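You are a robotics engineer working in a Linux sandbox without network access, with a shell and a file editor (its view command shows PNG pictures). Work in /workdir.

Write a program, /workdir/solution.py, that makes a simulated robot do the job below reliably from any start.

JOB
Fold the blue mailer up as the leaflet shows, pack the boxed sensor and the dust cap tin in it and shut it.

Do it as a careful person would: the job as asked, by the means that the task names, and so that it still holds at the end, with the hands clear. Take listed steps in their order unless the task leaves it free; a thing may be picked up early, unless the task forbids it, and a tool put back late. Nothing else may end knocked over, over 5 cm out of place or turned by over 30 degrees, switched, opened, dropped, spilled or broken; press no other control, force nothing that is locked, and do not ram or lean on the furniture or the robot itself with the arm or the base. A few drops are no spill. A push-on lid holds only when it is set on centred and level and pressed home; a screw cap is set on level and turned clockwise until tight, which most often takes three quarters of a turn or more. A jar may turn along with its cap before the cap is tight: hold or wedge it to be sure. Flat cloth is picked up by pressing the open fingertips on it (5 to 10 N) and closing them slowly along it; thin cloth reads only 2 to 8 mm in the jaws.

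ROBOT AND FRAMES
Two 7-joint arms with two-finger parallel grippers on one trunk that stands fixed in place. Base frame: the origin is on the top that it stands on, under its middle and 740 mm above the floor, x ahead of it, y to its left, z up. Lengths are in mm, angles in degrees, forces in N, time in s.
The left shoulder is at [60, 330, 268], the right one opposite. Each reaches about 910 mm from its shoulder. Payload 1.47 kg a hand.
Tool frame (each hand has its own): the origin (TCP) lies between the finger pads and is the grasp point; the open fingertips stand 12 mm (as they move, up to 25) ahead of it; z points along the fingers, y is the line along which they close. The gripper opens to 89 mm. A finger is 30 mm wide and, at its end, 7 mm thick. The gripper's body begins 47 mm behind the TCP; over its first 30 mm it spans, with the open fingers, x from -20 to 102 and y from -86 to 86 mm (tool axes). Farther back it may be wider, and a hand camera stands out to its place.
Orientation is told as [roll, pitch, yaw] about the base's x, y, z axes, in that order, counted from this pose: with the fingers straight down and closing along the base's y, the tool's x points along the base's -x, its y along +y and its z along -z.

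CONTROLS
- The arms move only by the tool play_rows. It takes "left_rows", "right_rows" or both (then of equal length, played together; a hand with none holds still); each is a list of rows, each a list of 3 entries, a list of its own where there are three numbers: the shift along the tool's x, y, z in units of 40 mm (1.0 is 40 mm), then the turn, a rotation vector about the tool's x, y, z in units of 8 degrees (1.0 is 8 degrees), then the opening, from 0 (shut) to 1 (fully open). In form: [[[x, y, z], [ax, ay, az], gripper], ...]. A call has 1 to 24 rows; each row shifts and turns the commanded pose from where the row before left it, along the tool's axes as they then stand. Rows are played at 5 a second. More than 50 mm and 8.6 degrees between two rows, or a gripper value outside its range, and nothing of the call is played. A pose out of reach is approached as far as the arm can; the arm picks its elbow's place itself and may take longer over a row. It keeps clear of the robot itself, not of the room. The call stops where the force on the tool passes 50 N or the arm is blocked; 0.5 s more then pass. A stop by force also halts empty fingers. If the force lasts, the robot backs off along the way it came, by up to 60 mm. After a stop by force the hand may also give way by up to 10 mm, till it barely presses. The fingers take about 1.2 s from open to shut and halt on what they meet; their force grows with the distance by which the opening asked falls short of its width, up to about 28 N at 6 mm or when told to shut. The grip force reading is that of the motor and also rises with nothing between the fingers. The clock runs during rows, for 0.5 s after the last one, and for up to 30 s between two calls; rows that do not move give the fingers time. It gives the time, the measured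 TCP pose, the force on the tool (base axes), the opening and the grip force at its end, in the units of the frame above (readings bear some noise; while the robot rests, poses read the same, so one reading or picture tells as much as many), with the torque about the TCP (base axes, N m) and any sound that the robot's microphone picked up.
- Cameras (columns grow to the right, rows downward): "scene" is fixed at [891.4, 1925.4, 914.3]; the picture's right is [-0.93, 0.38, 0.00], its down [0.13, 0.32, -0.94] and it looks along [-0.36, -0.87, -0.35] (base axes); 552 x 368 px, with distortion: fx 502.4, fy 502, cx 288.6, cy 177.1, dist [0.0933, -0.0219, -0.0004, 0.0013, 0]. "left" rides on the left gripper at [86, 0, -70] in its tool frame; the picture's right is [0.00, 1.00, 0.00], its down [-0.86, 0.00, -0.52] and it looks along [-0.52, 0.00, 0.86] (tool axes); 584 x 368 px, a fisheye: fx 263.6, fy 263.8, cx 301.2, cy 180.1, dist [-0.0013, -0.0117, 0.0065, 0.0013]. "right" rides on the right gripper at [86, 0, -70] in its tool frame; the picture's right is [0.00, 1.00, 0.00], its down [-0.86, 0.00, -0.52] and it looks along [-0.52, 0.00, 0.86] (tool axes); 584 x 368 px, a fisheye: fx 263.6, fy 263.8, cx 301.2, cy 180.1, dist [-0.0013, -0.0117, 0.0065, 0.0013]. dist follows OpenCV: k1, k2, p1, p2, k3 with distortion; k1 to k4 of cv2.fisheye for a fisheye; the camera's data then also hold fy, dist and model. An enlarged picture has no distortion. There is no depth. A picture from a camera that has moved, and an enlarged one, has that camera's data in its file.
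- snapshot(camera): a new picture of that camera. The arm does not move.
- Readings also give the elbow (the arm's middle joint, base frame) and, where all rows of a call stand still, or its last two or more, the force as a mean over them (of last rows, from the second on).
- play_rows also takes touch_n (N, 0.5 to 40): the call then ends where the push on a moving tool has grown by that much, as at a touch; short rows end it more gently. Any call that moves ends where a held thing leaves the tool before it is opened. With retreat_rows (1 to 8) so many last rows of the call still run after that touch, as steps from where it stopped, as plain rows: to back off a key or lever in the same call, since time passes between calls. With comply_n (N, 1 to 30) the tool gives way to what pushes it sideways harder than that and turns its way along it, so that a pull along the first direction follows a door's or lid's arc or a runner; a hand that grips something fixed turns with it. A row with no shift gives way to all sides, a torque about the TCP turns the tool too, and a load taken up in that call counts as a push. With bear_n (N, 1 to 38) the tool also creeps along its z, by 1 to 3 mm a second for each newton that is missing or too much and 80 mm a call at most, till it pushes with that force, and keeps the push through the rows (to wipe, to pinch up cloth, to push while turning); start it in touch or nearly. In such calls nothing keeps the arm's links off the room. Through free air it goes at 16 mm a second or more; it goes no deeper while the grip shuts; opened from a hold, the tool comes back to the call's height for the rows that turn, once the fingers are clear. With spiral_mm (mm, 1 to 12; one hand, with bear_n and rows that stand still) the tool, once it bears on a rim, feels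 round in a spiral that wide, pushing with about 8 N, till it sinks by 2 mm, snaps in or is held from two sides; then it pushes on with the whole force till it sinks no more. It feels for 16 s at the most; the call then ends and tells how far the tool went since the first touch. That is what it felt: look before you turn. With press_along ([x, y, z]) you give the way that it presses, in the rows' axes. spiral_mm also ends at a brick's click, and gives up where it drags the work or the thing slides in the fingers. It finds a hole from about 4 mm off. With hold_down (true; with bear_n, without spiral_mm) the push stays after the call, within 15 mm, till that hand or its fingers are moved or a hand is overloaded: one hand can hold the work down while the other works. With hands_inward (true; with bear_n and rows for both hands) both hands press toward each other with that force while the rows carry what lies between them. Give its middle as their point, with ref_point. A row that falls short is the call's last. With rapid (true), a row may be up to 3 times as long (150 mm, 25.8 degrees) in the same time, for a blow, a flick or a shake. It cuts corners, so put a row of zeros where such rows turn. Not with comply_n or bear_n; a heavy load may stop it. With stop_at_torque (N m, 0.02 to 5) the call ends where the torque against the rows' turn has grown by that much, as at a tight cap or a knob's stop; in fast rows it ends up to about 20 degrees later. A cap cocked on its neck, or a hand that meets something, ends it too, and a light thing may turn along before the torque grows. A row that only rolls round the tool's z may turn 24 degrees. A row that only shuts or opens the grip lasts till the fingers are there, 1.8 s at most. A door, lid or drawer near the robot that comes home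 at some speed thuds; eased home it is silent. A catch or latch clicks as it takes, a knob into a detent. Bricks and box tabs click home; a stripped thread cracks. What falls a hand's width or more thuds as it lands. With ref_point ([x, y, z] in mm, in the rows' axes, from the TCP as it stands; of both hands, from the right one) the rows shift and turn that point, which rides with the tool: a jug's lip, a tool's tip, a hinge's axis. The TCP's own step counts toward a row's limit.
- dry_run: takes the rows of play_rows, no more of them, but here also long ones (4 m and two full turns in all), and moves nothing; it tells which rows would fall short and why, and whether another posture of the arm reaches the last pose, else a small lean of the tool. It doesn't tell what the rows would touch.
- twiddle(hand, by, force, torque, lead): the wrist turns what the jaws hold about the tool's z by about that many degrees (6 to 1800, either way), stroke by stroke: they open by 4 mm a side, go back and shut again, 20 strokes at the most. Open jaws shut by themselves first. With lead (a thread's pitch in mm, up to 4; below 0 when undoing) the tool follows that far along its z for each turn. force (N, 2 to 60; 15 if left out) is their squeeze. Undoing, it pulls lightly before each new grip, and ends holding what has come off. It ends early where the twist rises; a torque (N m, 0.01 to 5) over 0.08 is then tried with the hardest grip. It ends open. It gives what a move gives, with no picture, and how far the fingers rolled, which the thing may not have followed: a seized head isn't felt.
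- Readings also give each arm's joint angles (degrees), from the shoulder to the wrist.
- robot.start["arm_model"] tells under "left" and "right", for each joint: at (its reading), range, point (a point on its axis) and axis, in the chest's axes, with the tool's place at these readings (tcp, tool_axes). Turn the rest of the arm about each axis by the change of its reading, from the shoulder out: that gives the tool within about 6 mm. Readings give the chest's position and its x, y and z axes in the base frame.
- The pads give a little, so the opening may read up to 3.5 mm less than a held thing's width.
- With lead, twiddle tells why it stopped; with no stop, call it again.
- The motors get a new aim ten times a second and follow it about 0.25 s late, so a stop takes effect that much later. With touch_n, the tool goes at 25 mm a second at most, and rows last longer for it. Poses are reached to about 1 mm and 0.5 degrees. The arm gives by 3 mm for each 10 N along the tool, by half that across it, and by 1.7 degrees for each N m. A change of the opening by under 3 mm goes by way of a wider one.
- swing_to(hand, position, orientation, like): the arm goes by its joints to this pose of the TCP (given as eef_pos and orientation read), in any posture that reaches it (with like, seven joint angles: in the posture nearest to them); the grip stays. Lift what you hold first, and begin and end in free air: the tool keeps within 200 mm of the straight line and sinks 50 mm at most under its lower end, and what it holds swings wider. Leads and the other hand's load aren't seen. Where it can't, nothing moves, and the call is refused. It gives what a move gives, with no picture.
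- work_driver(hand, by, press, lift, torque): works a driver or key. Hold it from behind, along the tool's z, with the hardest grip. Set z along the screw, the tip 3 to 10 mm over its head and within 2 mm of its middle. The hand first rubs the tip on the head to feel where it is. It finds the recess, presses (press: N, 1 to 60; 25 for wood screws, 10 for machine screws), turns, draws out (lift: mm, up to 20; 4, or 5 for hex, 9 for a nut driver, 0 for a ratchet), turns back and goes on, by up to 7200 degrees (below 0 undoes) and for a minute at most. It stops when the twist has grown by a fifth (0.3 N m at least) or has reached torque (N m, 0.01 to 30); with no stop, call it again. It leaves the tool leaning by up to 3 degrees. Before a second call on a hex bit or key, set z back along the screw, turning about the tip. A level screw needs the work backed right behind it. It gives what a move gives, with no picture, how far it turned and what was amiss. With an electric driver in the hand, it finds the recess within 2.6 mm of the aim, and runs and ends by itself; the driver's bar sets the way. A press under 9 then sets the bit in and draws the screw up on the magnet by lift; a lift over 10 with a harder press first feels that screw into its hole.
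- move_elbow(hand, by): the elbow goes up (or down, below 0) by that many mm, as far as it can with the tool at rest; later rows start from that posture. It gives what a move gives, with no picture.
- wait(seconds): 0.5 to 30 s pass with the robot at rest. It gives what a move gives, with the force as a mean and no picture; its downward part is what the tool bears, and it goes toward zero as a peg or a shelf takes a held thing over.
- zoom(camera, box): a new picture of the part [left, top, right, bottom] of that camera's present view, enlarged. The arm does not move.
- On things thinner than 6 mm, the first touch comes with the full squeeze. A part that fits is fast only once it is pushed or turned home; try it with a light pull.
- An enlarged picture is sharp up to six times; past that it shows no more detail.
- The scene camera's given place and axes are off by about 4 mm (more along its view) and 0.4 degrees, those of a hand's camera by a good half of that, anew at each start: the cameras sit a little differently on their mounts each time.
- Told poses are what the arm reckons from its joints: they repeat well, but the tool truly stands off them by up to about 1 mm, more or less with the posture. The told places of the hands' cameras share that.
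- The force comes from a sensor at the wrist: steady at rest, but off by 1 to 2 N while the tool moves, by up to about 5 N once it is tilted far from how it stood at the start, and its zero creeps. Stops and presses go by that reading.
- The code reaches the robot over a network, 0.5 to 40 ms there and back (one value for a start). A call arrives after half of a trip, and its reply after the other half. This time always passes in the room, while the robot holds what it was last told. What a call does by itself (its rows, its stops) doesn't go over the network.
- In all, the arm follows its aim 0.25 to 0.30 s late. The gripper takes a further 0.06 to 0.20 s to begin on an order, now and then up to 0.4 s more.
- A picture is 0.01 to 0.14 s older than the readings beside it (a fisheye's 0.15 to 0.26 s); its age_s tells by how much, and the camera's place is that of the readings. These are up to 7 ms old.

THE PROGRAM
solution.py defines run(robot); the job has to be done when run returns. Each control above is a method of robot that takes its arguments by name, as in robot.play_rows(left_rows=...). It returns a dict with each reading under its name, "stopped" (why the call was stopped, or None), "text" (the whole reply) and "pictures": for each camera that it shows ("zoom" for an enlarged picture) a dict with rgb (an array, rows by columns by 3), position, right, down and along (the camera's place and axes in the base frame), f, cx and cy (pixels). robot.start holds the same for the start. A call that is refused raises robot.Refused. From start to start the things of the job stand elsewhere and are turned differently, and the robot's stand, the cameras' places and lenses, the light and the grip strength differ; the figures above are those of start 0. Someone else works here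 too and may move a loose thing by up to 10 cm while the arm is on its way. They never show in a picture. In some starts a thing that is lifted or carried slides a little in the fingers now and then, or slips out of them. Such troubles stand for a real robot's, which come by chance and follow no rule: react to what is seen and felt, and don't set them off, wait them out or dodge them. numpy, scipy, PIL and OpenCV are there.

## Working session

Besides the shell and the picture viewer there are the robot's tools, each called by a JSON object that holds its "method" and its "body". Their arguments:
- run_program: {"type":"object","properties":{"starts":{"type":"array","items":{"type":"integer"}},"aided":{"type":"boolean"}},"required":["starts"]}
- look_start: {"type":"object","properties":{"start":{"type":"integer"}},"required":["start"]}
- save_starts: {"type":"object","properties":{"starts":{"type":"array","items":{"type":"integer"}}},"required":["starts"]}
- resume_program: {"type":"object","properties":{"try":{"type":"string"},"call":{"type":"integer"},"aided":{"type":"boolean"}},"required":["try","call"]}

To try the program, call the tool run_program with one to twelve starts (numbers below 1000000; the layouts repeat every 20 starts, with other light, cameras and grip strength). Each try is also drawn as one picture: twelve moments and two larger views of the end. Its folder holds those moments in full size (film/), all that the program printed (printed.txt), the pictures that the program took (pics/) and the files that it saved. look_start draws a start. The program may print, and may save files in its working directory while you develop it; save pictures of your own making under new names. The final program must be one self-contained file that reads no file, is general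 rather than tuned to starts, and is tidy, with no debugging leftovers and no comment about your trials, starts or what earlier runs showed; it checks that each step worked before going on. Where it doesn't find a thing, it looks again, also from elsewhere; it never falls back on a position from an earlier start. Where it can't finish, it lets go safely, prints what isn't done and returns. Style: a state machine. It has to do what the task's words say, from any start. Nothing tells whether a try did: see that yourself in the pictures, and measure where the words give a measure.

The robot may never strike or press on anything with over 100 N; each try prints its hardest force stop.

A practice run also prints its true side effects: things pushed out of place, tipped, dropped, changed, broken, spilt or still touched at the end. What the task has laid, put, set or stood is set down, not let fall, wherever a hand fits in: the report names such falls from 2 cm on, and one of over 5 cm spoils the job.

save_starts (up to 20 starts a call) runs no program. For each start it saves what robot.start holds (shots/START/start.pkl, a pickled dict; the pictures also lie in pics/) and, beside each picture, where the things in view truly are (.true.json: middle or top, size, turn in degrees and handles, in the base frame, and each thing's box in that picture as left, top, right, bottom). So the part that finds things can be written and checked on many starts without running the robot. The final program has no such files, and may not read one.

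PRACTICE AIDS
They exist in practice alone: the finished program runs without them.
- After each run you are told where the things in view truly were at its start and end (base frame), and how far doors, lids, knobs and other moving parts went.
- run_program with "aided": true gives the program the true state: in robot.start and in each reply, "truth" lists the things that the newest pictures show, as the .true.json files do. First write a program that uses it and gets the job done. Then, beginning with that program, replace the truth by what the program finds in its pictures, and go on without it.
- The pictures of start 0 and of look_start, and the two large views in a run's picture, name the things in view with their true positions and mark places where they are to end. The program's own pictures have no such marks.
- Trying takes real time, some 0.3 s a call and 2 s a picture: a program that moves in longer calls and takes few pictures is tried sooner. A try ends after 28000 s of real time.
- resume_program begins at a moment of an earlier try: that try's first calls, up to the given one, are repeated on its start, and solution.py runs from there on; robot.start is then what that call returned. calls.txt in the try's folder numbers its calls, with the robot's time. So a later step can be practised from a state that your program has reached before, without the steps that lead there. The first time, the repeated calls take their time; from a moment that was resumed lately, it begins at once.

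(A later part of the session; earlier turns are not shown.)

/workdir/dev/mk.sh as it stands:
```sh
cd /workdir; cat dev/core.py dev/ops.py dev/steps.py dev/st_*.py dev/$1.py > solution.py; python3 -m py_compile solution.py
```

```bash
cd /workdir; ls; ls src; wc -l src/*.py; cat src/mk.sh; cat src/a_geom.py src/b_arm.py
```

```text
__pycache__
dev
log.txt
pics
runs
shots
solution.py
src
start0
a_geom.py
b_arm.py
c_vision.py
d_paths.py
e_job.py
mk.sh
x1.py
z_dev.py
  145 src/a_geom.py
  278 src/b_arm.py
  339 src/c_vision.py
  209 src/d_paths.py
  708 src/e_job.py
   24 src/x1.py
   74 src/z_dev.py
 1777 total
#!/bin/bash
# usage: mk.sh [final | 'python settings']
cd /workdir/src
if [ "$1" = final ]; then cat a_geom.py b_arm.py c_vision.py d_paths.py e_job.py > ../solution.py
else (cat a_geom.py b_arm.py c_vision.py d_paths.py e_job.py; echo "VERBOSE=0; FAKE=0; RESUME=None; STOP_AT=None; ${1:-pass}"; cat z_dev.py) > ../solution.py; fi
python3 -m py_compile ../solution.py
"""Folds the blue mailer as its leaflet shows, packs the sensor and the tin, and shuts it.

Lengths are in mm and angles in degrees. The mailer's own frame has its origin under the middle
of the floor, y toward the lid and z up. A "place" is [x, y, yaw] in the base frame.
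"""
import re
from collections import namedtuple
from itertools import islice, product

import cv2
import numpy as np
from scipy.spatial.transform import Rotation


# ---------------------------------------------------------------- geometry

def vec(*values):
    return np.array(values, float)


def unit(v):
    return np.asarray(v, float) / np.linalg.norm(v)


def sin(angle):
    return np.sin(np.radians(angle))


def cos(angle):
    return np.cos(np.radians(angle))


def wrap(angle, period=360):
    return (angle + period / 2) % period - period / 2


def rot_x(angle):
    c, s = cos(angle), sin(angle)
    return np.array([[1, 0, 0], [0, c, -s], [0, s, c]])


def rot_y(angle):
    c, s = cos(angle), sin(angle)
    return np.array([[c, 0, s], [0, 1, 0], [-s, 0, c]])


def rot_z(angle):
    c, s = cos(angle), sin(angle)
    return np.array([[c, -s, 0], [s, c, 0], [0, 0, 1]])


def turn_matrix(rotvec):
    return Rotation.from_rotvec(rotvec, degrees=True).as_matrix()


def turn_vector(matrix):
    return Rotation.from_matrix(matrix).as_rotvec(degrees=True)


def distance_to_segment(points, a, b):
    along = b - a
    t = np.clip(((points - a) * along).sum(-1) / ((along * along).sum(-1) + 1e-9), 0, 1)
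    return np.linalg.norm(points - a - t[..., None] * along, axis=-1)


def to_base(place, points):
    return np.asarray(points, float) @ rot_z(place[2]).T + vec(place[0], place[1], 0)


def to_local(place, points):
    return (np.asarray(points, float) - vec(place[0], place[1], 0)) @ rot_z(place[2])


UP, FRONT, BACK = vec(0, 0, 1), vec(0, -1, 0), vec(0, 1, 0)
TOOL_ZERO = np.diag([-1.0, 1.0, -1.0])
FULL_GAP = 88.8
CAMERA_SEAT = vec(86, 0, -70)

# tip is the point midway between the ends of the fingers, rot the tool's axes, gap the opening.
Pose = namedtuple("Pose", "tip rot gap")


def finger_length(gap):
    """How far the fingertips stand ahead of the TCP at this opening."""
    return np.sqrt(55.0 ** 2 - (gap / 2 - 9.0) ** 2) - 29.7


def tcp_of(pose):
    return pose.tip - pose.rot[:, 2] * finger_length(pose.gap)


def tool_axes(fingers, camera):
    z = unit(fingers)
    x = unit(camera - z * np.dot(camera, z))
    return np.column_stack([x, np.cross(z, x), z])


def upright(camera):
    return tool_axes(-UP, camera)


def shifted(pose, by):
    return pose._replace(tip=pose.tip + np.asarray(by, float))


def at_height(pose, z):
    return pose._replace(tip=vec(pose.tip[0], pose.tip[1], z))


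def opened(pose, gap):
    return pose._replace(gap=gap)


def same_pose(a, b):
    return abs(a.tip - b.tip).max() < 1 and abs(a.rot - b.rot).max() < 0.01 and a.gap == b.gap


def swung(pose, rot, about):
    return Pose(about + rot @ (pose.tip - about), rot @ pose.rot, pose.gap)


def placed(place, path):
    """A path given in a thing's own frame, in the base frame."""
    return [Pose(to_base(place, p.tip), rot_z(place[2]) @ p.rot, p.gap) for p in path]


def subdivided(path, step, turn):
    """The poses after the first one, with others put in so that no step is longer than given."""
    poses = []
    for a, b in zip(path, path[1:]):
        spin = turn_vector(a.rot.T @ b.rot)
        size = max(np.linalg.norm(b.tip - a.tip) / step, np.linalg.norm(spin) / turn,
                   abs(b.gap - a.gap) / 12)
        count = max(1, int(np.ceil(size - 1e-6)))
        for t in np.arange(1, count) / count:
            poses.append(Pose(a.tip + (b.tip - a.tip) * t, a.rot @ turn_matrix(spin * t),
                              a.gap + (b.gap - a.gap) * t))
        poses.append(b)
    return poses


class Trouble(Exception):
    """A step did not work."""


# ---------------------------------------------------------------- arms

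# The trunk's post between the arms, as capsules: two ends and a radius.
POST = [(vec(0, 0, 0), vec(0, 0, 60), 47), (vec(-10, 0, 110), vec(-60, 0, 110), 55),
        (vec(-40, 0, 100), vec(-200, 0, 900), 20)]
WRIST = 247
LINK_RADII = vec(62, 62, 58, 52, 52, 55, 52, 50, 50, 50, 48, 52)
HAND_RADII = np.r_[LINK_RADII[-4:], 24, 20, 20, 14, 14]


class Kinematics:
    """One arm's joints. Every method works on a stack of postures."""

    def __init__(self, start, side):
        model = start["arm_model"][side]
        chest, origin = np.array(start["chest axes"]).T, np.array(start["chest position"])
        self.zero, self.limits = np.array(model["at"]), np.array(model["range"])
        self.points = np.array(model["point"]) @ chest.T + origin
        self.axes = np.array([unit(chest @ axis) for axis in model["axis"]])
        self.tcp = chest @ model["tcp"] + origin
        self.rot = chest @ Rotation.from_matrix(np.array(model["tool_axes"]).T).as_matrix()
        self.skews = np.array([np.cross(np.eye(3), axis) for axis in self.axes])
        self.foot = self.points[0] * vec(1, 1, 0)

    def forward(self, q):
        """The TCP, the tool's axes, and each joint's point and axis."""
        angle = (q - self.zero)[:, :, None, None]
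        turns = np.eye(3) + sin(angle) * self.skews + (1 - cos(angle)) * (self.skews @ self.skews)
        rot, shift = np.tile(np.eye(3), (len(q), 1, 1)), np.zeros((len(q), 3))
        points, axes = np.empty((2, len(q), 7, 3))
        for i in range(7):
            points[:, i], axes[:, i] = rot @ self.points[i] + shift, rot @ self.axes[i]
            rot = rot @ turns[:, i]
            shift = points[:, i] - rot @ self.points[i]
        return rot @ self.tcp + shift, rot @ self.rot, points, axes

    def solve(self, pose, q, rounds):
        """The postures at this pose that lie nearest to q, and which of them reach it."""
        goal = tcp_of(pose)
        for _ in range(rounds):
            tcp, rot, points, axes = self.forward(q)
            spin = Rotation.from_matrix(pose.rot @ rot.transpose(0, 2, 1)).as_rotvec()
            error = np.hstack([(goal - tcp) / 300, spin])
            size = np.linalg.norm(error, axis=1)
            if size.max() < 5e-4:
                break
            columns = np.concatenate([np.cross(axes, tcp[:, None] - points) / 300, axes], 2)
            damping = (1e-4 + 0.03 * np.minimum(size, 1))[:, None, None] * np.eye(6)
            push = np.linalg.solve(columns.transpose(0, 2, 1) @ columns + damping, error[..., None])
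            step = np.degrees(columns @ push)[..., 0]
            step *= np.minimum(1, 30 / (abs(step).max(1, keepdims=True) + 1e-9))
            q = np.clip(q + step, *self.limits.T)
        return q, size < 5e-3

    def links(self, q):
        """The middles of balls with LINK_RADII that fill the arm, from its foot to the gripper."""
        tcp, rot, p, _ = self.forward(q)
        chain = [self.foot + UP * z + 0 * tcp for z in (50, 160, 268)]
        chain += [(p[:, 1] + p[:, 3]) / 2, p[:, 2], p[:, 3], (p[:, 3] + p[:, 4]) / 2, p[:, 4]]
        return np.stack(chain + [tcp - rot[:, :, 2] * d for d in (WRIST, 195, 145, 90)], 1)

    def room(self, q):
        """The least margin to the joints' ends, the robot itself, the table and things behind."""
        joints = np.minimum(q - self.limits[:, 0], self.limits[:, 1] - q) * vec(1, 1, 1, 2, 1, 1, 1)
        balls = self.links(q)
        outer = balls[:, 7:]
        column = distance_to_segment(outer, self.foot, self.foot + UP * 288) - 95
        upper_arm = distance_to_segment(outer, balls[:, 2:3], balls[:, 4:5]) - 95
        post = [distance_to_segment(balls[:, 5:9], a, b) - r - 45 for a, b, r in POST]
        table = balls[:, 5:9, 2] - vec(70, 55, 45, 45)
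        behind = np.maximum(balls[:, 4:7, 2] - 310, balls[:, 4:7, 0] + 80)
        return np.hstack([joints, column, upper_arm, table, behind] + post).min(1)


def hand_balls(pose):
    """The middles of balls with HAND_RADII that fill the wrist, camera, knuckles and fingers."""
    knuckle, pad, end = 33 + 0.38 * pose.gap, pose.gap / 2 + 3, finger_length(pose.gap) - 14
    local = [(0, 0, -d) for d in (WRIST, 195, 145, 90)]
    local += [(93, 0, -82), (0, knuckle, -52), (0, -knuckle, -52), (0, pad, end), (0, -pad, end)]
    return tcp_of(pose) + np.array(local) @ pose.rot.T


def gap_between(balls, radii, others, other_radii):
    distance = np.linalg.norm(balls[..., :, None, :] - others, axis=-1)
    return (distance - radii[:, None] - other_radii).min((-1, -2))


def hands_gap(poses, other_poses):
    """The least room between a hand in any of the poses and one in any of the others."""
    balls = np.array([hand_balls(pose) for pose in poses])
    return min(gap_between(balls, HAND_RADII, hand_balls(pose), HAND_RADII).min() for pose in other_poses)


Plan = namedtuple("Plan", "score postures")


class Hand:
    """Moves one gripper along paths of poses, and plans postures that reach them."""

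    def __init__(self, session, side):
        self.session, self.side = session, side
        self.sign = 1 if side == "left" else -1
        self.arm = Kinematics(session.reading, side)
        self.other = None
        self.gap = min(FULL_GAP, float(self.read("finger_gap")))
        self.mount_error = np.zeros(6)
        self.take_readings()

    def read(self, name):
        return np.array(self.session.reading[f"{self.side}_{name}"], float)

    @property
    def measured(self):
        rot = Rotation.from_euler("xyz", self.read("orientation"), degrees=True).as_matrix() @ TOOL_ZERO
        gap = min(FULL_GAP, float(self.read("finger_gap")))
        return Pose(self.read("eef_pos") + rot[:, 2] * finger_length(gap), rot, gap)

    @property
    def pose(self):
        """The pose that the hand was last told."""
        return Pose(self.tcp + self.rot[:, 2] * finger_length(self.gap), self.rot, self.gap)

    @property
    def posture(self):
        return self.read("joint angles")[None]

    def take_readings(self):
        """Takes the measured pose for the commanded one; true while nothing pushes the hand."""
        self.tcp, self.rot = self.read("eef_pos"), self.measured.rot

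    def play(self, rows, **options):
        reply = self.session.call("play_rows", **{f"{self.side}_rows": rows}, **options)
        if reply["stopped"] or "bear_n" in options or "out of reach" in reply["text"]:
            self.take_readings()
        return reply

    def row_to(self, pose, last_gap):
        # A very small change of the opening goes by way of a wider one, so it is put off.
        if pose.gap == last_gap or min(abs(pose.gap - self.gap), abs(pose.gap - last_gap)) >= 4:
            self.gap = pose.gap
        tcp = tcp_of(opened(pose, self.gap))
        row = [(self.rot.T @ (tcp - self.tcp) / 40).tolist(),
               (turn_vector(self.rot.T @ pose.rot) / 8).tolist(), float(self.gap / FULL_GAP)]
        self.tcp, self.rot = tcp, pose.rot
        return row

    def move(self, path, step=35, turn=7, rest=0, **options):
        """Goes along the path, then rests for some rows. True if it ended at a touch."""
        path = list(path)
        while len(path) > 1 and same_pose(path[0], self.pose):
            path.pop(0)
        for _ in range(6):
            poses = subdivided([self.pose] + path, step, turn) + path[-1:] * rest
            for first in range(0, len(poses), 24):
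                rows = [self.row_to(pose, path[-1].gap) for pose in poses[first:first + 24]]
                why = self.play(rows, **options)["stopped"]
                if why:
                    break
            if not why:
                return False
            if "held thing left" not in why:
                if "touch_n" in options:
                    return True
                raise Trouble(f"the {self.side} hand was stopped: {why}")
            row = re.search(r"row (\d+)", why)
            path, rest = poses[first + (int(row.group(1)) - 1 if row else 0):] or path[-1:], 0
        raise Trouble(f"the {self.side} hand keeps being stopped")

    def grip(self, gap, rest=2):
        self.move([opened(self.pose, gap)], rest=rest)

    def press_down(self, force, rows=7, hold=False):
        options = {"hold_down": True} if hold else {}
        still = [[0, 0, 0], [0, 0, 0], float(self.gap / FULL_GAP)]
        self.play([still] * rows, bear_n=force, press_along=(self.rot.T @ -UP).tolist(), **options)

    def plan(self, path, beside=None):
        """The best way to follow the path, with the other arm in the postures `beside` if given."""
        wrist = tcp_of(path[0]) - path[0].rot[:, 2] * WRIST - self.arm.foot
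        heading = -np.degrees(np.arctan2(wrist[1], wrist[0]))
        seeds = [(heading - 0.7 * elbow, -20, elbow, 140, 0, 60, roll)
                 for elbow in (-60, -30, 0, 30, 60) for roll in (-120, 0, 120)]
        q, reached = self.arm.solve(path[0], np.array(seeds, float), 30)
        return self.follow(path, q[reached], beside)

    def follow(self, path, q, beside):
        """Follows the path from each of the postures q, and gives the one with the most room."""
        score = np.full(len(q), min(25, *map(self.hand_room, path)), float)
        trail = np.empty((len(q), 0, 7))
        others = None if beside is None else self.other.arm.links(beside).reshape(-1, 3)
        for pose in path[:1] + subdivided([opened(pose, 40) for pose in path], 70, 14):
            if not len(q):
                break
            after, reached = self.arm.solve(pose, q, 10)
            score = np.minimum(score, self.arm.room(after))
            if others is not None:
                score = np.minimum(score, gap_between(self.arm.links(after)[:, :-2], LINK_RADII[:-2],
                                                      others, np.tile(LINK_RADII, len(beside))))
            keep = reached & (abs(after - q).max(1) < 50) & (score > -10)
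            trail = np.concatenate([trail, after[:, None]], 1)[keep]
            q, score = after[keep], score[keep]
        if not len(q):
            return Plan(-99, None)
        score -= 0.05 * abs(trail[:, 0, 2]) + 0.1 * np.maximum(abs(trail[..., 4]).max(1) - 90, 0)
        best = np.argmax(score - 0.01 * abs(trail[:, 0] - self.posture).max(1))
        return Plan(score[best], trail[best])

    def hand_room(self, pose):
        columns = [(hand.arm.foot, hand.arm.foot + UP * 288, 60) for hand in (self, self.other)]
        balls = hand_balls(pose)[3:]
        return 8 + min((distance_to_segment(balls, a, b) - r - HAND_RADII[3:]).min()
                       for a, b, r in POST + columns)

    def swing(self, pose, posture):
        """Goes by the joints. False if the robot finds no way."""
        orientation = Rotation.from_matrix(pose.rot @ TOOL_ZERO).as_euler("xyz", degrees=True)
        try:
            reply = self.session.call("swing_to", hand=self.side, like=posture.tolist(),
                                      position=tcp_of(opened(pose, self.gap)).tolist(),
                                      orientation=orientation.tolist())
        except self.session.robot.Refused:
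            return False
        self.take_readings()
        if reply["stopped"]:
            raise Trouble(f"the {self.side} hand was stopped: {reply['stopped']}")
        return True

    def travel(self, path, height):
        """Goes over `height` to the start of the path, in a posture that reaches all of it."""
        above = opened(at_height(path[0], max(height, path[0].tip[2])), self.gap)
        work, beside = [above] + list(path), self.other.posture
        plan = self.plan(work, beside)
        if plan.postures is None:
            raise Trouble(f"the {self.side} hand cannot reach its work")
        self.take_readings()
        if self.pose.tip[2] < height - 5:
            self.move([at_height(self.pose, height)], step=48)
        enough = min(plan.score, 18) - 3
        straight = [self.pose] + subdivided([self.pose, above], 50, 20)
        if (self.follow([self.pose] + work, self.posture, beside).score < enough
                or min(map(self.hand_room, straight)) < 15
                or hands_gap(straight, [self.other.pose]) < 10):
            if not self.swing(above, plan.postures[0]):
                self.move(self.joint_way(above, plan.postures[0]), step=48, turn=8.4)
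                if self.follow(work, self.posture, beside).score < enough:
                    self.swing(above, plan.postures[0])
        self.move([above, path[0]], step=48, turn=8.4)
        if np.linalg.norm(self.measured.tip - path[0].tip) > 15:
            raise Trouble(f"the {self.side} hand did not get to its work")

    def joint_way(self, goal, posture):
        """Poses that lead to the goal as the joints would, but without sinking on the way."""
        change = posture - self.posture
        share = np.linspace(0, 1, int(abs(change).max() / 20) + 3)[1:-1]
        tcps, rots, _, _ = self.arm.forward(self.posture + change * share[:, None])
        tips = tcps + rots[:, :, 2] * finger_length(self.gap)
        tips[:, 2] = np.maximum(tips[:, 2], np.interp(share, [0, 1], [self.pose.tip[2], goal.tip[2]]))
        return [Pose(tip, rot, self.gap) for tip, rot in zip(tips, rots)] + [goal]


class Session:
    """The robot, its newest readings and the clicks that it has heard."""

    def __init__(self, robot):
        self.robot, self.reading, self.clicks = robot, robot.start, 0

    def call(self, control, **arguments):
        reply = getattr(self.robot, control)(**arguments)
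        if "left_eef_pos" in reply:
            self.reading = reply
        heard = re.search(r"heard:(.*)", reply.get("text", ""))
        self.clicks += heard.group(1).count("click") if heard else 0
        return reply

    def wait(self, seconds):
        self.call("wait", seconds=seconds)
```

```bash
cd /workdir; cat src/c_vision.py
```

```text
# ---------------------------------------------------------------- the things

CARD = 3.0
WALL = 60.7          # height of the front and back walls
HALF_DEPTH = 53.6    # from the middle of the floor to their creases
HALF_WIDTH = 88.3    # from the middle of the floor to the side walls' creases
LID_DEPTH = 103.7

# A panel hangs on its parent by a crease through `point` and folds up about `axis`.
Panel = namedtuple("Panel", "parent point axis outline")


def cutting_pattern():
    """The blank's panels by name; a name that ends in + or - lies on that side of x."""
    def both_sides(half):
        return half + [(-x, y) for x, y in reversed(half)]

    def mirrored(outline, sx, sy=1):
        return [(sx * x, sy * y) for x, y in outline]

    def strip(x0, y0, x1, y1):
        return [(x0, -y0), (x1, -y1), (x1, y1), (x0, y0)]

    rim = HALF_DEPTH + WALL
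    ridge = rim + LID_DEPTH
    notch = [(11 * cos(a), 10 * sin(a) - rim) for a in (0, 35, 70)]
    corner = [(49.7 + 22 * cos(a), 249.2 + 22 * sin(a)) for a in (0, 22, 45, 68, 90)]
    ear = [(85, 56.5), (130, 56.5), (133.6, 60), (133.6, 96.2), (109, 110.6), (85, 112)]
    wing = [(77, 116), (95, 121.5), (110.6, 136.4), (123, 152.6), (128, 160), (128, 192), (77, 210)]
    panels = {
        "floor": Panel(None, None, None, strip(-HALF_WIDTH, HALF_DEPTH, HALF_WIDTH, HALF_DEPTH)),
        "front": Panel("floor", -HALF_DEPTH, "-x", both_sides([(85, -HALF_DEPTH), (85, -rim)] + notch)),
        "back": Panel("floor", HALF_DEPTH, "+x", both_sides([(85, HALF_DEPTH), (85, rim)])),
        "lid": Panel("back", rim, "+x", both_sides([(76, rim), (76, ridge)])),
        "tuck": Panel("lid", ridge, "+x", both_sides([(71.7, ridge)] + corner))}
    for s, sign, axis in ((1, "+", "-y"), (-1, "-", "+y")):
        for name, parent, x, outline in (
                ("front ear", "front", 85, mirrored(ear, 1, -1)),
                ("back ear", "back", 85, ear),
                ("outer", "floor", HALF_WIDTH, strip(HALF_WIDTH, 54.8, 149.4, 54.8)),
                ("top", "outer" + sign, 149.4, strip(149.4, 50.5, 156.2, 50.5)),
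                ("inner", "top" + sign, 156.2, strip(156.2, 50.5, 214.6, 47.5)),
                ("wing", "lid", 77, wing)):
            panels[name + sign] = Panel(parent, s * x, axis, mirrored(outline, s))
    return panels


PANELS = cutting_pattern()
CREASES = list(PANELS)[1:]


def outline_samples():
    """Points along all outlines, with their directions and the numbers of their panels."""
    points, directions, owners = [], [], []
    for number, panel in enumerate(PANELS.values()):
        corners = np.array([(x, y, CARD / 2) for x, y in panel.outline])
        if np.cross(corners, np.roll(corners, -1, 0))[:, 2].sum() < 0:
            corners = corners[::-1]
        for a, b in zip(corners, np.roll(corners, -1, 0)):
            count = int(np.linalg.norm(b - a) / 7) + 1
            points += [a + (b - a) * t for t in np.r_[0, (np.arange(count) + 0.5) / count]]
            directions += [0 * a] + [unit(b - a)] * count
            owners += [number] * (count + 1)
    return np.array(points), np.array(directions), np.array(owners)


OUTLINE, OUTLINE_WAY, OUTLINE_PANEL = outline_samples()


def panel_frames(shape):
    """Each panel's turn and shift; shape is the mailer's place followed by its crease angles."""
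    frames = {"floor": (rot_z(shape[2]), vec(shape[0], shape[1], 0))}
    for name, angle in zip(CREASES, shape[3:]):
        parent, point, axis, _ = PANELS[name]
        angle = angle if axis[0] == "+" else -angle
        fold, hinge = ((rot_x(angle), vec(0, point, CARD / 2)) if axis[1] == "x"
                       else (rot_y(angle), vec(point, 0, CARD / 2)))
        rot, shift = frames[parent]
        frames[name] = rot @ fold, shift + rot @ (hinge - fold @ hinge)
    return [np.array(part) for part in zip(*frames.values())]


def on_panels(shape, points, owners):
    rots, shifts = panel_frames(shape)
    return np.einsum("nij,nj->ni", rots[owners], points) + shifts[owners]


class Mailer:
    """What is known of the mailer: its place and crease angles, and how unsure each angle is."""

    def __init__(self, place):
        self.shape = np.r_[place, np.zeros(len(CREASES))]
        self.slack = np.zeros(len(CREASES))

    @property
    def place(self):
        return self.shape[:3].copy()

    def __getitem__(self, crease):
        return self.shape[3 + CREASES.index(crease)]

    def expect(self, crease, angle, slack):
        self.shape[3 + CREASES.index(crease)], self.slack[CREASES.index(crease)] = angle, slack

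    def outline(self, place=None):
        shape = self.shape if place is None else np.r_[place, self.shape[3:]]
        return on_panels(shape, OUTLINE, OUTLINE_PANEL)

    def path(self, poses):
        return placed(self.place, poses)


Item = namedtuple("Item", "name width height outline")
SENSOR = Item("boxed sensor", 52, 20, [(-40, -26), (40, -26), (40, 26), (-40, 26)])
TIN = Item("dust cap tin", 50, 17, [(25 * cos(a), 25 * sin(a)) for a in range(0, 360, 15)])
SENSOR_BAND = [(-40, 11), (40, 11), (40, 26), (-40, 26)]
SENSOR_LABEL = [(-40, -26), (40, -26), (40, 11), (-40, 11)]


# ---------------------------------------------------------------- seeing

def ramp(value, zero, one):
    return np.clip((value - zero) / (one - zero), 0, 1)


class View:
    """A hand camera's picture, as maps of how much each pixel looks like each material."""

    def __init__(self, hand, picture):
        self.hand, self.picture, self.tool = hand, picture, hand.measured.rot
        self.axes = np.column_stack([picture[key] for key in ("right", "down", "along")])
        red, green, blue = cv2.split(cv2.GaussianBlur(picture["rgb"].astype("f"), (0, 0), 0.7) + 6)
        g, b = green / red, blue / red
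        lit = ramp(red, 50, 70)
        card = ramp(b, 1.3, 1.6) * ramp(g, 1.12, 1.27)
        warm = ramp(b, 0.8, 0.68) * lit
        tin = ramp(g, 0.64, 0.5) * lit
        band = ramp(g, 0.7, 0.6) * ramp(blue / green, 0.8, 0.68) * lit
        white = ramp(b, 0.62, 0.82) * ramp(b, 1.5, 1.2) * lit
        self.blueness = blue - red
        self.maps = {"card": card - warm, "tin": tin, "band": band, "white": white,
                     "carton": np.minimum(white + band, 1),
                     "yellow": (warm > 0.5) * (green - blue) / np.maximum(red - blue, 1)}

    def eye(self):
        return self.picture["position"] + self.tool @ self.hand.mount_error[:3]

    def project(self, points):
        """Pixel places of base-frame points."""
        axes = turn_matrix(self.tool @ self.hand.mount_error[3:]) @ self.axes
        x, y, z = np.moveaxis((points - self.eye()) @ axes, -1, 0)
        radius = np.hypot(x, y) + 1e-9
        angle = np.minimum(np.arctan2(radius, z), 1.5)
        scale = angle * np.polyval([*self.picture["dist"][::-1], 1], angle ** 2) / radius
        return np.stack([self.picture["f"] * x * scale + self.picture["cx"],
                         self.picture["fy"] * y * scale + self.picture["cy"]], -1)

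    def cover(self, polygons):
        mask = np.zeros(self.blueness.shape, np.uint8)
        for polygon in polygons:
            cv2.fillPoly(mask, [np.round(polygon * 16).astype(np.int32)], 1, shift=4)
        return mask

    def total(self, material, mask):
        return cv2.mean(self.maps[material], mask)[0] * cv2.countNonZero(mask)

    def silhouette(self, shape):
        faces = [self.project(on_panels(shape, OUTLINE + UP * z, OUTLINE_PANEL))
                 for z in (-CARD / 2, CARD / 2)]
        return self.cover(face[OUTLINE_PANEL == n] for face in faces for n in range(len(PANELS)))


def read_pixels(image, pixels):
    return cv2.remap(image, pixels.astype("f"), None, cv2.INTER_LINEAR)


class TableMap:
    """A grid over the table, on which the views are laid and shapes are sought."""

    CELL, CORNER, SIZE = 4.0, vec(-200, -660), (220, 350)

    def __init__(self, views):
        self.views = views
        self.cells = np.stack(np.meshgrid(*map(np.arange, self.SIZE)), -1) * self.CELL + self.CORNER

    def layers(self, material, z):
        points = np.dstack([self.cells, np.full(self.cells.shape[:2], z)])
        return np.array([read_pixels(v.maps[material], v.project(points)) for v in self.views])

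    def bare(self):
        """The cells where some view shows the table's wood, which is yellower than the floor's."""
        near = (abs(self.cells - vec(200, 0)) < vec(100, 400)).all(-1)
        bare = np.zeros(near.shape, bool)
        for layer in self.layers("yellow", 0):
            wood = layer[near & (layer > 0.2)]
            if len(wood) > 100:
                bare |= cv2.medianBlur(layer, 5) > np.median(wood) - 0.08
        return bare

    def overlap(self, layer, outlines, yaw):
        """For a shape laid with its origin on each cell, the mean of the layer under it."""
        corners = [np.array(o) @ rot_z(yaw)[:2, :2].T / self.CELL for o in outlines]
        reach = int(max(abs(c).max() for c in corners)) + 1
        stencil = np.zeros((2 * reach + 1,) * 2, "f")
        for c in corners:
            cv2.fillPoly(stencil, [np.round((c + reach) * 16).astype(np.int32)], 1, shift=4)
        return cv2.filter2D(layer, -1, stencil / stencil.sum(), borderType=cv2.BORDER_CONSTANT)

    def peak(self, score_at, yaws):
        scores = np.array([score_at(yaw) for yaw in yaws])
        k, row, column = np.unravel_index(scores.argmax(), scores.shape)
        return np.r_[self.cells[row, column], yaws[k]], scores.max()

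    def seek_blank(self):
        card = self.layers("card", CARD).mean(0)
        outlines = [panel.outline for panel in PANELS.values()]
        return self.peak(lambda yaw: self.overlap(card, outlines, yaw), range(0, 360, 6))

    def seek_item(self, item):
        if item is TIN:
            red = self.layers("tin", TIN.height).max(0)
            around = np.array(TIN.outline) * 2.2
            return self.peak(lambda yaw: self.overlap(red, [TIN.outline], yaw)
                             - 0.5 * self.overlap(red, [around], yaw), [0])
        pairs = list(zip(self.layers("band", SENSOR.height), self.layers("white", SENSOR.height)))
        return self.peak(lambda yaw: np.max([np.sqrt(abs(self.overlap(band, [SENSOR_BAND], yaw)
                                                         * self.overlap(white, [SENSOR_LABEL], yaw)))
                                             for band, white in pairs], 0), range(0, 360, 10))


def climb(score, start, steps, halvings):
    """Pattern search for the greatest score."""
    point, best = np.array(start, float), score(start)
    for scale in 0.5 ** np.arange(halvings + 1):
        for _ in range(6):
            before = best
            for step in np.diag(steps * scale)[steps > 0]:
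                for trial in (point + step, point - step):
                    value = score(trial)
                    if value > best:
                        point, best = trial, value
                        break
            if best == before:
                break
    return point, best


def fit_item(view, item, guess, foot=0.0):
    """The item's place, and the share of its outline that has its colour."""
    def solid(place, outline, heights):
        points = to_base(place, [(x, y, foot + z) for x, y in outline for z in heights])
        return view.cover([cv2.convexHull(view.project(points).astype("f"))[:, 0]])

    def parts(place):
        body = solid(place, item.outline, (0, item.height))
        if item is TIN:
            return [("tin", body)]
        return [("carton", body), ("band", solid(place, SENSOR_BAND, (item.height,)))]

    def score(place):
        return sum(view.total(kind, mask) - 0.45 * cv2.countNonZero(mask) for kind, mask in parts(place))

    place, _ = climb(score, guess, vec(6, 6, 0 if item is TIN else 8), 4)
    return place, min(cv2.mean(view.maps[kind], mask)[0] for kind, mask in parts(place))


def silhouette_edges(view, shape, reach):
    """Outline points on the silhouette, and where the picture has the card's edge near them."""
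    rots = panel_frames(shape)[0][OUTLINE_PANEL]
    sight = np.einsum("nji,nj->ni", rots, view.eye() - on_panels(shape, OUTLINE, OUTLINE_PANEL))
    cut_seen = np.sign((np.cross(OUTLINE_WAY, UP) * sight).sum(1))
    local = OUTLINE - UP * (cut_seen * np.sign(sight[:, 2]) * CARD / 2)[:, None]
    pixels = view.project(on_panels(shape, local, OUTLINE_PANEL))
    way = view.project(on_panels(shape, local + OUTLINE_WAY, OUTLINE_PANEL)) - pixels
    normals = way[:, ::-1] * vec(1, -1) / (np.linalg.norm(way, axis=1, keepdims=True) + 1e-9)

    def across(image, offsets):
        return read_pixels(image, pixels[:, None] + normals[:, None] * offsets[:, None])

    covered = across(view.silhouette(shape).astype("f"), vec(-4, -2, 2.5, 5))
    outward = covered[:, :2].mean(1) - covered[:, 2:].mean(1)
    normals *= np.sign(outward)[:, None]
    offsets = np.arange(-reach - 3, reach + 3.1, 0.5)
    blueness, card = across(view.blueness, offsets), across(view.maps["card"], offsets)
    fall = blueness[:, :-4] - blueness[:, 4:]
    valid = (card[:, :-12] > 0.6) & (card[:, 12:] < -0.4)
    best = np.argmax(fall[:, 4:-4] * valid * (1 - 0.3 * abs(offsets[6:-6]) / reach), 1)
    window = best[:, None] + np.arange(9)
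    weights = np.maximum(np.take_along_axis(fall, window, 1), 0) ** 2 + 1e-6
    found = (weights * offsets[2:-2][window]).sum(1) / weights.sum(1)
    in_sight = (abs(outward) > 0.8) & ((abs(card) > 0.4).mean(1) > 0.7)
    keep = in_sight & valid.any(1)
    edges = pixels + normals * found[:, None]
    return local[keep], OUTLINE_PANEL[keep], edges[keep], normals[keep], in_sight.sum()


Fit = namedtuple("Fit", "shape doubt agreement")


def fit_mailer(views, shape, spread, hands=()):
    """Fits the shape to the views' edges, and with it the camera mounts of the given hands.

    spread is how unsure each entry of the shape was. The result tells how unsure they are now,
    and which share of the silhouette in sight lies on an edge.
    """
    prior = np.r_[shape, np.zeros(6 * len(hands))]
    spread = np.r_[spread, [2.3, 2.3, 2.3, 0.25, 0.25, 0.25] * len(hands)]
    free, count = np.flatnonzero(spread), len(shape)

    def overlap(trial):
        unlikely = ((trial - shape)[spread[:count] > 0] / spread[:count][spread[:count] > 0]) ** 2
        return sum(v.total("card", v.silhouette(trial)) for v in views) - 10 * unlikely.sum()

    def misses(values):
        for i, hand in enumerate(hands):
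            hand.mount_error = values[count + 6 * i:count + 6 * i + 6]
        return np.concatenate([((view.project(on_panels(values[:count], local, owners)) - edges)
                                * normals).sum(1)
                               for view, (local, owners, edges, normals, _) in zip(views, matches)])

    values = prior.copy()
    values[:3], _ = climb(lambda place: overlap(np.r_[place, shape[3:]]), shape[:3], spread[:3], 2)
    values[:count], _ = climb(overlap, values[:count], np.minimum(spread[:count], 6), 1)
    for reach in (8, 6, 4, 3, 3, 2):
        matches = [silhouette_edges(view, values[:count], reach) for view in views]
        for _ in range(2):
            nudged = np.array([misses(values + 0.01 * step) for step in np.eye(len(values))[free]])
            miss = misses(values)
            slope = (nudged - miss) / 0.01
            weights = 0.5 / (1 + (miss / (0.3 * reach)) ** 2) ** 2
            covariance = np.linalg.inv((slope * weights) @ slope.T + np.diag(spread[free] ** -2))
            values[free] -= covariance @ (slope @ (weights * miss)
                                          + (values - prior)[free] / spread[free] ** 2)
    doubt = np.zeros(len(values))
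    doubt[free] = np.sqrt(np.diag(covariance))
    in_sight = sum(match[-1] for match in matches)
    return Fit(values[:count], doubt[:count], (abs(misses(values)) < 1.3).sum() / (in_sight + 5))
```

```bash
cd /workdir; cat src/d_paths.py
```

```text
# ---------------------------------------------------------------- paths in the mailer's frame
# `camera` is +1 or -1 and tells on which side of a leaning hand its camera stands.
# `side` is +1 or -1 for the mailer's side at +x or -x.

FRONT_CREASE = vec(0, -HALF_DEPTH, CARD / 2)
LID_CREASE = vec(0, 53.3, 62.2)   # with the back wall upright


def leaning(point, out, lean, camera, gap, offset=0.0):
    """The hand with its wrist leaning toward `out`, and its fingers opening in that plane.

    `point` lies on the line through the fingertips, `offset` from their middle toward `out`.
    """
    out = unit(out)
    rot = tool_axes(-(sin(lean) * out + cos(lean) * UP), camera * np.cross(UP, out))
    return Pose(vec(*point) - offset * (cos(lean) * out - sin(lean) * UP), rot, gap)


def on_flap(crease, out, angle, radius):
    """The place on a raised flap's outer face at `radius` from its crease."""
    along, normal = out * cos(angle) + UP * sin(angle), out * sin(angle) - UP * cos(angle)
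    return crease + radius * along + normal * CARD / 2


def not_below(point, z):
    return vec(point[0], point[1], max(point[2], z))


def backed_off(pose, distance):
    return shifted(pose, -pose.rot[:, 2] * distance)


def pressing(x, y, out, lean, camera):
    """Shut fingers on card that lies on the table."""
    return leaning((x, y, CARD), out, lean, camera, 0, 6)


def viewing(target, azimuth, distance):
    """The hand with its camera looking steeply down at the target."""
    out = vec(cos(azimuth), sin(azimuth), 0)
    rot = tool_axes(-UP * cos(7) + out * sin(7), out)
    eye = target + distance * (out * sin(15) + UP * cos(15))
    return Pose(eye - rot @ CAMERA_SEAT + rot[:, 2] * finger_length(FULL_GAP), rot, FULL_GAP)


def at_front_edge(x, camera, reach, z):
    """The outer pad flat against the front wall's cut edge, `reach` from the crease."""
    return leaning((x, -HALF_DEPTH - reach, z), FRONT, 5, camera, 44, 22)


def front_scoop(x, camera):
    """The outer finger slips under the raised edge and folds the wall past upright; the way back."""
    def under(angle, radius, lean):
        point = on_flap(FRONT_CREASE + vec(x, 0, 0), FRONT, angle, radius)
        return leaning(not_below(point, 7.5), FRONT, lean, camera, 36, 18)

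    fold = [(0, 75, 45), (5, 56, 45), (15, 52, 45), (30, 50, 45), (45, 46, 40), (60, 44, 30),
            (75, 44, 25), (90, 44, 20), (105, 44, 20)]
    back = [(85, 44, 20), (65, 44, 20), (50, 46, 25), (50, 110, 25)]
    return ([shifted(under(0, 80, 45), UP * 20)] + [under(*step) for step in fold],
            [under(*step) for step in back])


# Where along the front wall a hand pinches it.
Grip = namedtuple("Grip", "x camera")


def pinching(grip, wall=90, gap=0):
    """The fingers on both faces of the front wall, which stands at the given angle."""
    pose = leaning((grip.x, -HALF_DEPTH, 35.5), FRONT, 0, grip.camera, gap)
    return swung(pose, rot_x(90 - wall), FRONT_CREASE)


def pinch_path(grip, wall):
    wall = max(50, wall)
    around = pinching(grip, wall, 44)
    return [backed_off(around, 50), around, pinching(grip, wall), pinching(grip)]


def heeled(grip, wall, roll, pitch, pivot):
    """The pinch that tips the whole mailer about a place on the table and so lifts its far parts."""
    pose, crease = pinching(grip, wall), FRONT_CREASE + vec(grip.x, 0, 0)
    moved = pivot + rot_y(roll) @ rot_x(-pitch) @ (crease - pivot)
    return Pose(moved + rot_y(roll) @ (pose.tip - crease), rot_y(roll) @ pose.rot, 0)


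def tilted(roll, pitch, camera):
    return rot_x(-pitch) @ rot_y(roll) @ upright(camera)


def under_lid(angle, x=-50, radius=185):
    """Shut fingers that come from the -x side and bear the lid, which is in line with the back wall."""
    roll, pitch = np.interp(angle, [40, 90, 125], [-50, -35, -10]), np.interp(angle, [40, 90, 140], [0, 15, 20])
    tip = vec(x, HALF_DEPTH + radius * cos(angle), max(8, CARD / 2 + radius * sin(angle)))
    return Pose(tip, tilted(roll, pitch, BACK), 0)


def back_wall_push():
    """Over the top by the lid, down to the wall itself and far past upright; the way back."""
    def on_wall(angle, radius, pitch, roll=-5):
        rot = tilted(roll, pitch, BACK)
        return Pose(on_flap(vec(0, HALF_DEPTH, CARD / 2), BACK, angle, radius) + rot[:, 0] * 16, rot, 0)

    rise = [under_lid(a) for a in range(40, 91, 10)] + [under_lid(100, -40, 175), under_lid(110, -25, 150)]
    rise += [on_wall(115, 110, 20, -15), on_wall(122, 80, 15, -10), on_wall(130, 52, 10)]
    back = [(130, 52, 10), (110, 54, 20), (90, 56, 25), (70, 60, 35), (70, 140, 35)]
    return rise, [on_wall(140, 50, 5), on_wall(150, 50, 0)], [on_wall(*step) for step in back]


def ear_path(side, end):
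    """From outside, shut fingers sweep the front (end -1) or back ear far in; the way back."""
    def at(x, y, z=14.5):
        return leaning((side * x, end * y, z), (side, 0, 0), 50, -side, 0, -6)

    def on_ear(angle, radius, z=14.5):
        x, y = 85 + radius * cos(angle) + 1.5 * sin(angle), 56 - radius * sin(angle) + 1.5 * cos(angle)
        return at(x, y + (16 if angle < 90 else -16), z)

    fold = [(0, 35), (25, 35), (50, 35), (78, 38), (100, 26, 18), (115, 30, 23), (130, 32, 25),
            (145, 34, 25), (160, 34, 25)]
    back = [(145, 34, 20), (130, 34, 16), (110, 30)]
    return ([at(175, 88, 50), at(150, 88), at(120, 88)] + [on_ear(*step) for step in fold],
            [on_ear(*step) for step in back] + [at(100, 12), at(150, 12, 50)])


def side_wall_paths(side):
    """Under the side flap; up with it; over the ears with its inner half; squeezed into the slots."""
    out = vec(side, 0, 0)

    def under(point, lean, gap=0):
        return leaning(not_below(point, 12), out, lean, -side, gap, -gap / 2 - 6)

    entry = [under(out * 240 + UP * 52, 50), under(out * 240, 50), under(out * 196, 50)]
    rise = [under(on_flap(out * HALF_WIDTH + UP * CARD / 2, out, angle, 107), lean)
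            for angle, lean in ((12, 50), (25, 50), (40, 50), (55, 45), (70, 35), (85, 25))]
    roll = [under(on_flap(out * 84 + UP * 62.6, out, angle, 44), lean, gap)
            for angle, lean, gap in ((100, 20, 0), (120, 14, 15), (140, 8, 30), (160, 4, 42), (180, 0, 44))]
    roll += [astride(side, 91.5, z, gap) for z, gap in ((55, 42), (40, 40), (28, 36))]
    return entry, rise, roll, [astride(side, 90, 22, gap) for gap in (20, 15, 11, 7)]


def astride(side, x, z, gap):
    """The upright hand over a side wall, its outer pad at x."""
    return leaning((side * x, 0, z), (side, 0, 0), 0, -side, gap, gap / 2)


def sideways(side, lean):
    return tool_axes(vec(-side * sin(lean), 0, -cos(lean)), UP)


def wing_path(side):
    """A finger sweeps the wing forward and in, and the hand squeezes it to the lid; the way back."""
    def at(x, y, gap=56):
        return Pose(LID_CREASE + vec(side * x, y + gap / 2, 55), sideways(side, 70), gap)

    fold = [(175, 44), (110, 44), (110, 4), (107, -18), (99, -33), (86, -38), (72, -38, 46),
            (60, -33, 40), (48, -25, 30), (46, -11.5, 13)]
    back = [(46, -40, 48), (60, -54, 62), (90, -54, 62), (160, -54, 62)]
    return [at(*step) for step in fold], [at(*step) for step in back]


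def tuck_path(side):
    """From the side, the hand pinches the tuck flap and bends it forward; the way back."""
    def at(x, angle, gap, give):
        tip = LID_CREASE + rot_x(-give) @ (UP * LID_DEPTH + rot_x(angle) @ vec(side * x, 0, 35))
        return Pose(tip, rot_x(angle - give) @ sideways(side, 90), gap)

    fold = [(150, 0, 50, 0), (50, 0, 50, 0)] + [(50, a, 0, min(7, a / 6)) for a in range(0, 111, 22)]
    back = [(50, 85, 0, 5), (50, 60, 0, 0), (50, 60, 36, 0), (140, 60, 36, 0)]
    return [at(*step) for step in fold], [at(*step) for step in back]


def on_lid(angle, from_ridge, lean, gap):
    """The back finger on the outside of the lid, which is `angle` forward of upright."""
    point = on_flap(LID_CREASE, BACK, 90 + angle, LID_DEPTH - from_ridge)
    return leaning(point, BACK, lean, 1, gap, gap / 2)


def shut_paths():
    """The open hand takes lid and tuck flap as a V, swings the flap in, and presses the lid home."""
    def on_tuck(angle, radius):
        return on_flap(LID_CREASE + UP * LID_DEPTH, BACK, 90 + angle, radius)

    def front_finger(angle, gap):
        return leaning(on_tuck(angle, 35), BACK, 25, 1, gap, -gap / 2)

    def both(angle, from_ridge, radius):
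        back, front = on_flap(LID_CREASE, BACK, 90, LID_DEPTH - from_ridge), on_tuck(angle, radius)
        span = front - back
        return leaning((back + front) / 2, BACK, np.degrees(np.arctan2(span[2], -span[1])), 1,
                       np.linalg.norm(span))

    catch = [shifted(front_finger(30, 52), (0, 15, 25)), front_finger(30, 52), front_finger(55, 52),
             front_finger(80, 50), both(100, 22, 35), both(118, 25, 33)]
    swing = [swung(catch[-1], rot_x(angle), LID_CREASE) for angle in (10, 20, 30, 40, 50, 58, 66)]
    home = [(66, 25, -30, 46), (68, 27, -10, 66), (75, 30, 0, 66), (84, 32, 0, 66), (93, 32, 0, 66)]
    return catch, swing, [on_lid(*step) for step in home]


def way_between(start, goal, turn):
    """Places from start to goal; the shift is made early, the turn evenly."""
    share = np.linspace(0, 1, max(int(abs(turn) / 10), 4) + 1)[1:, None]
    return np.hstack([start[:2] + (goal[:2] - start[:2]) * np.minimum(1, 1.5 * share), start[2] + turn * share])


def carry_path(places, grip):
    return [placed(place, [shifted(pinching(grip), UP)])[0] for place in places]
```

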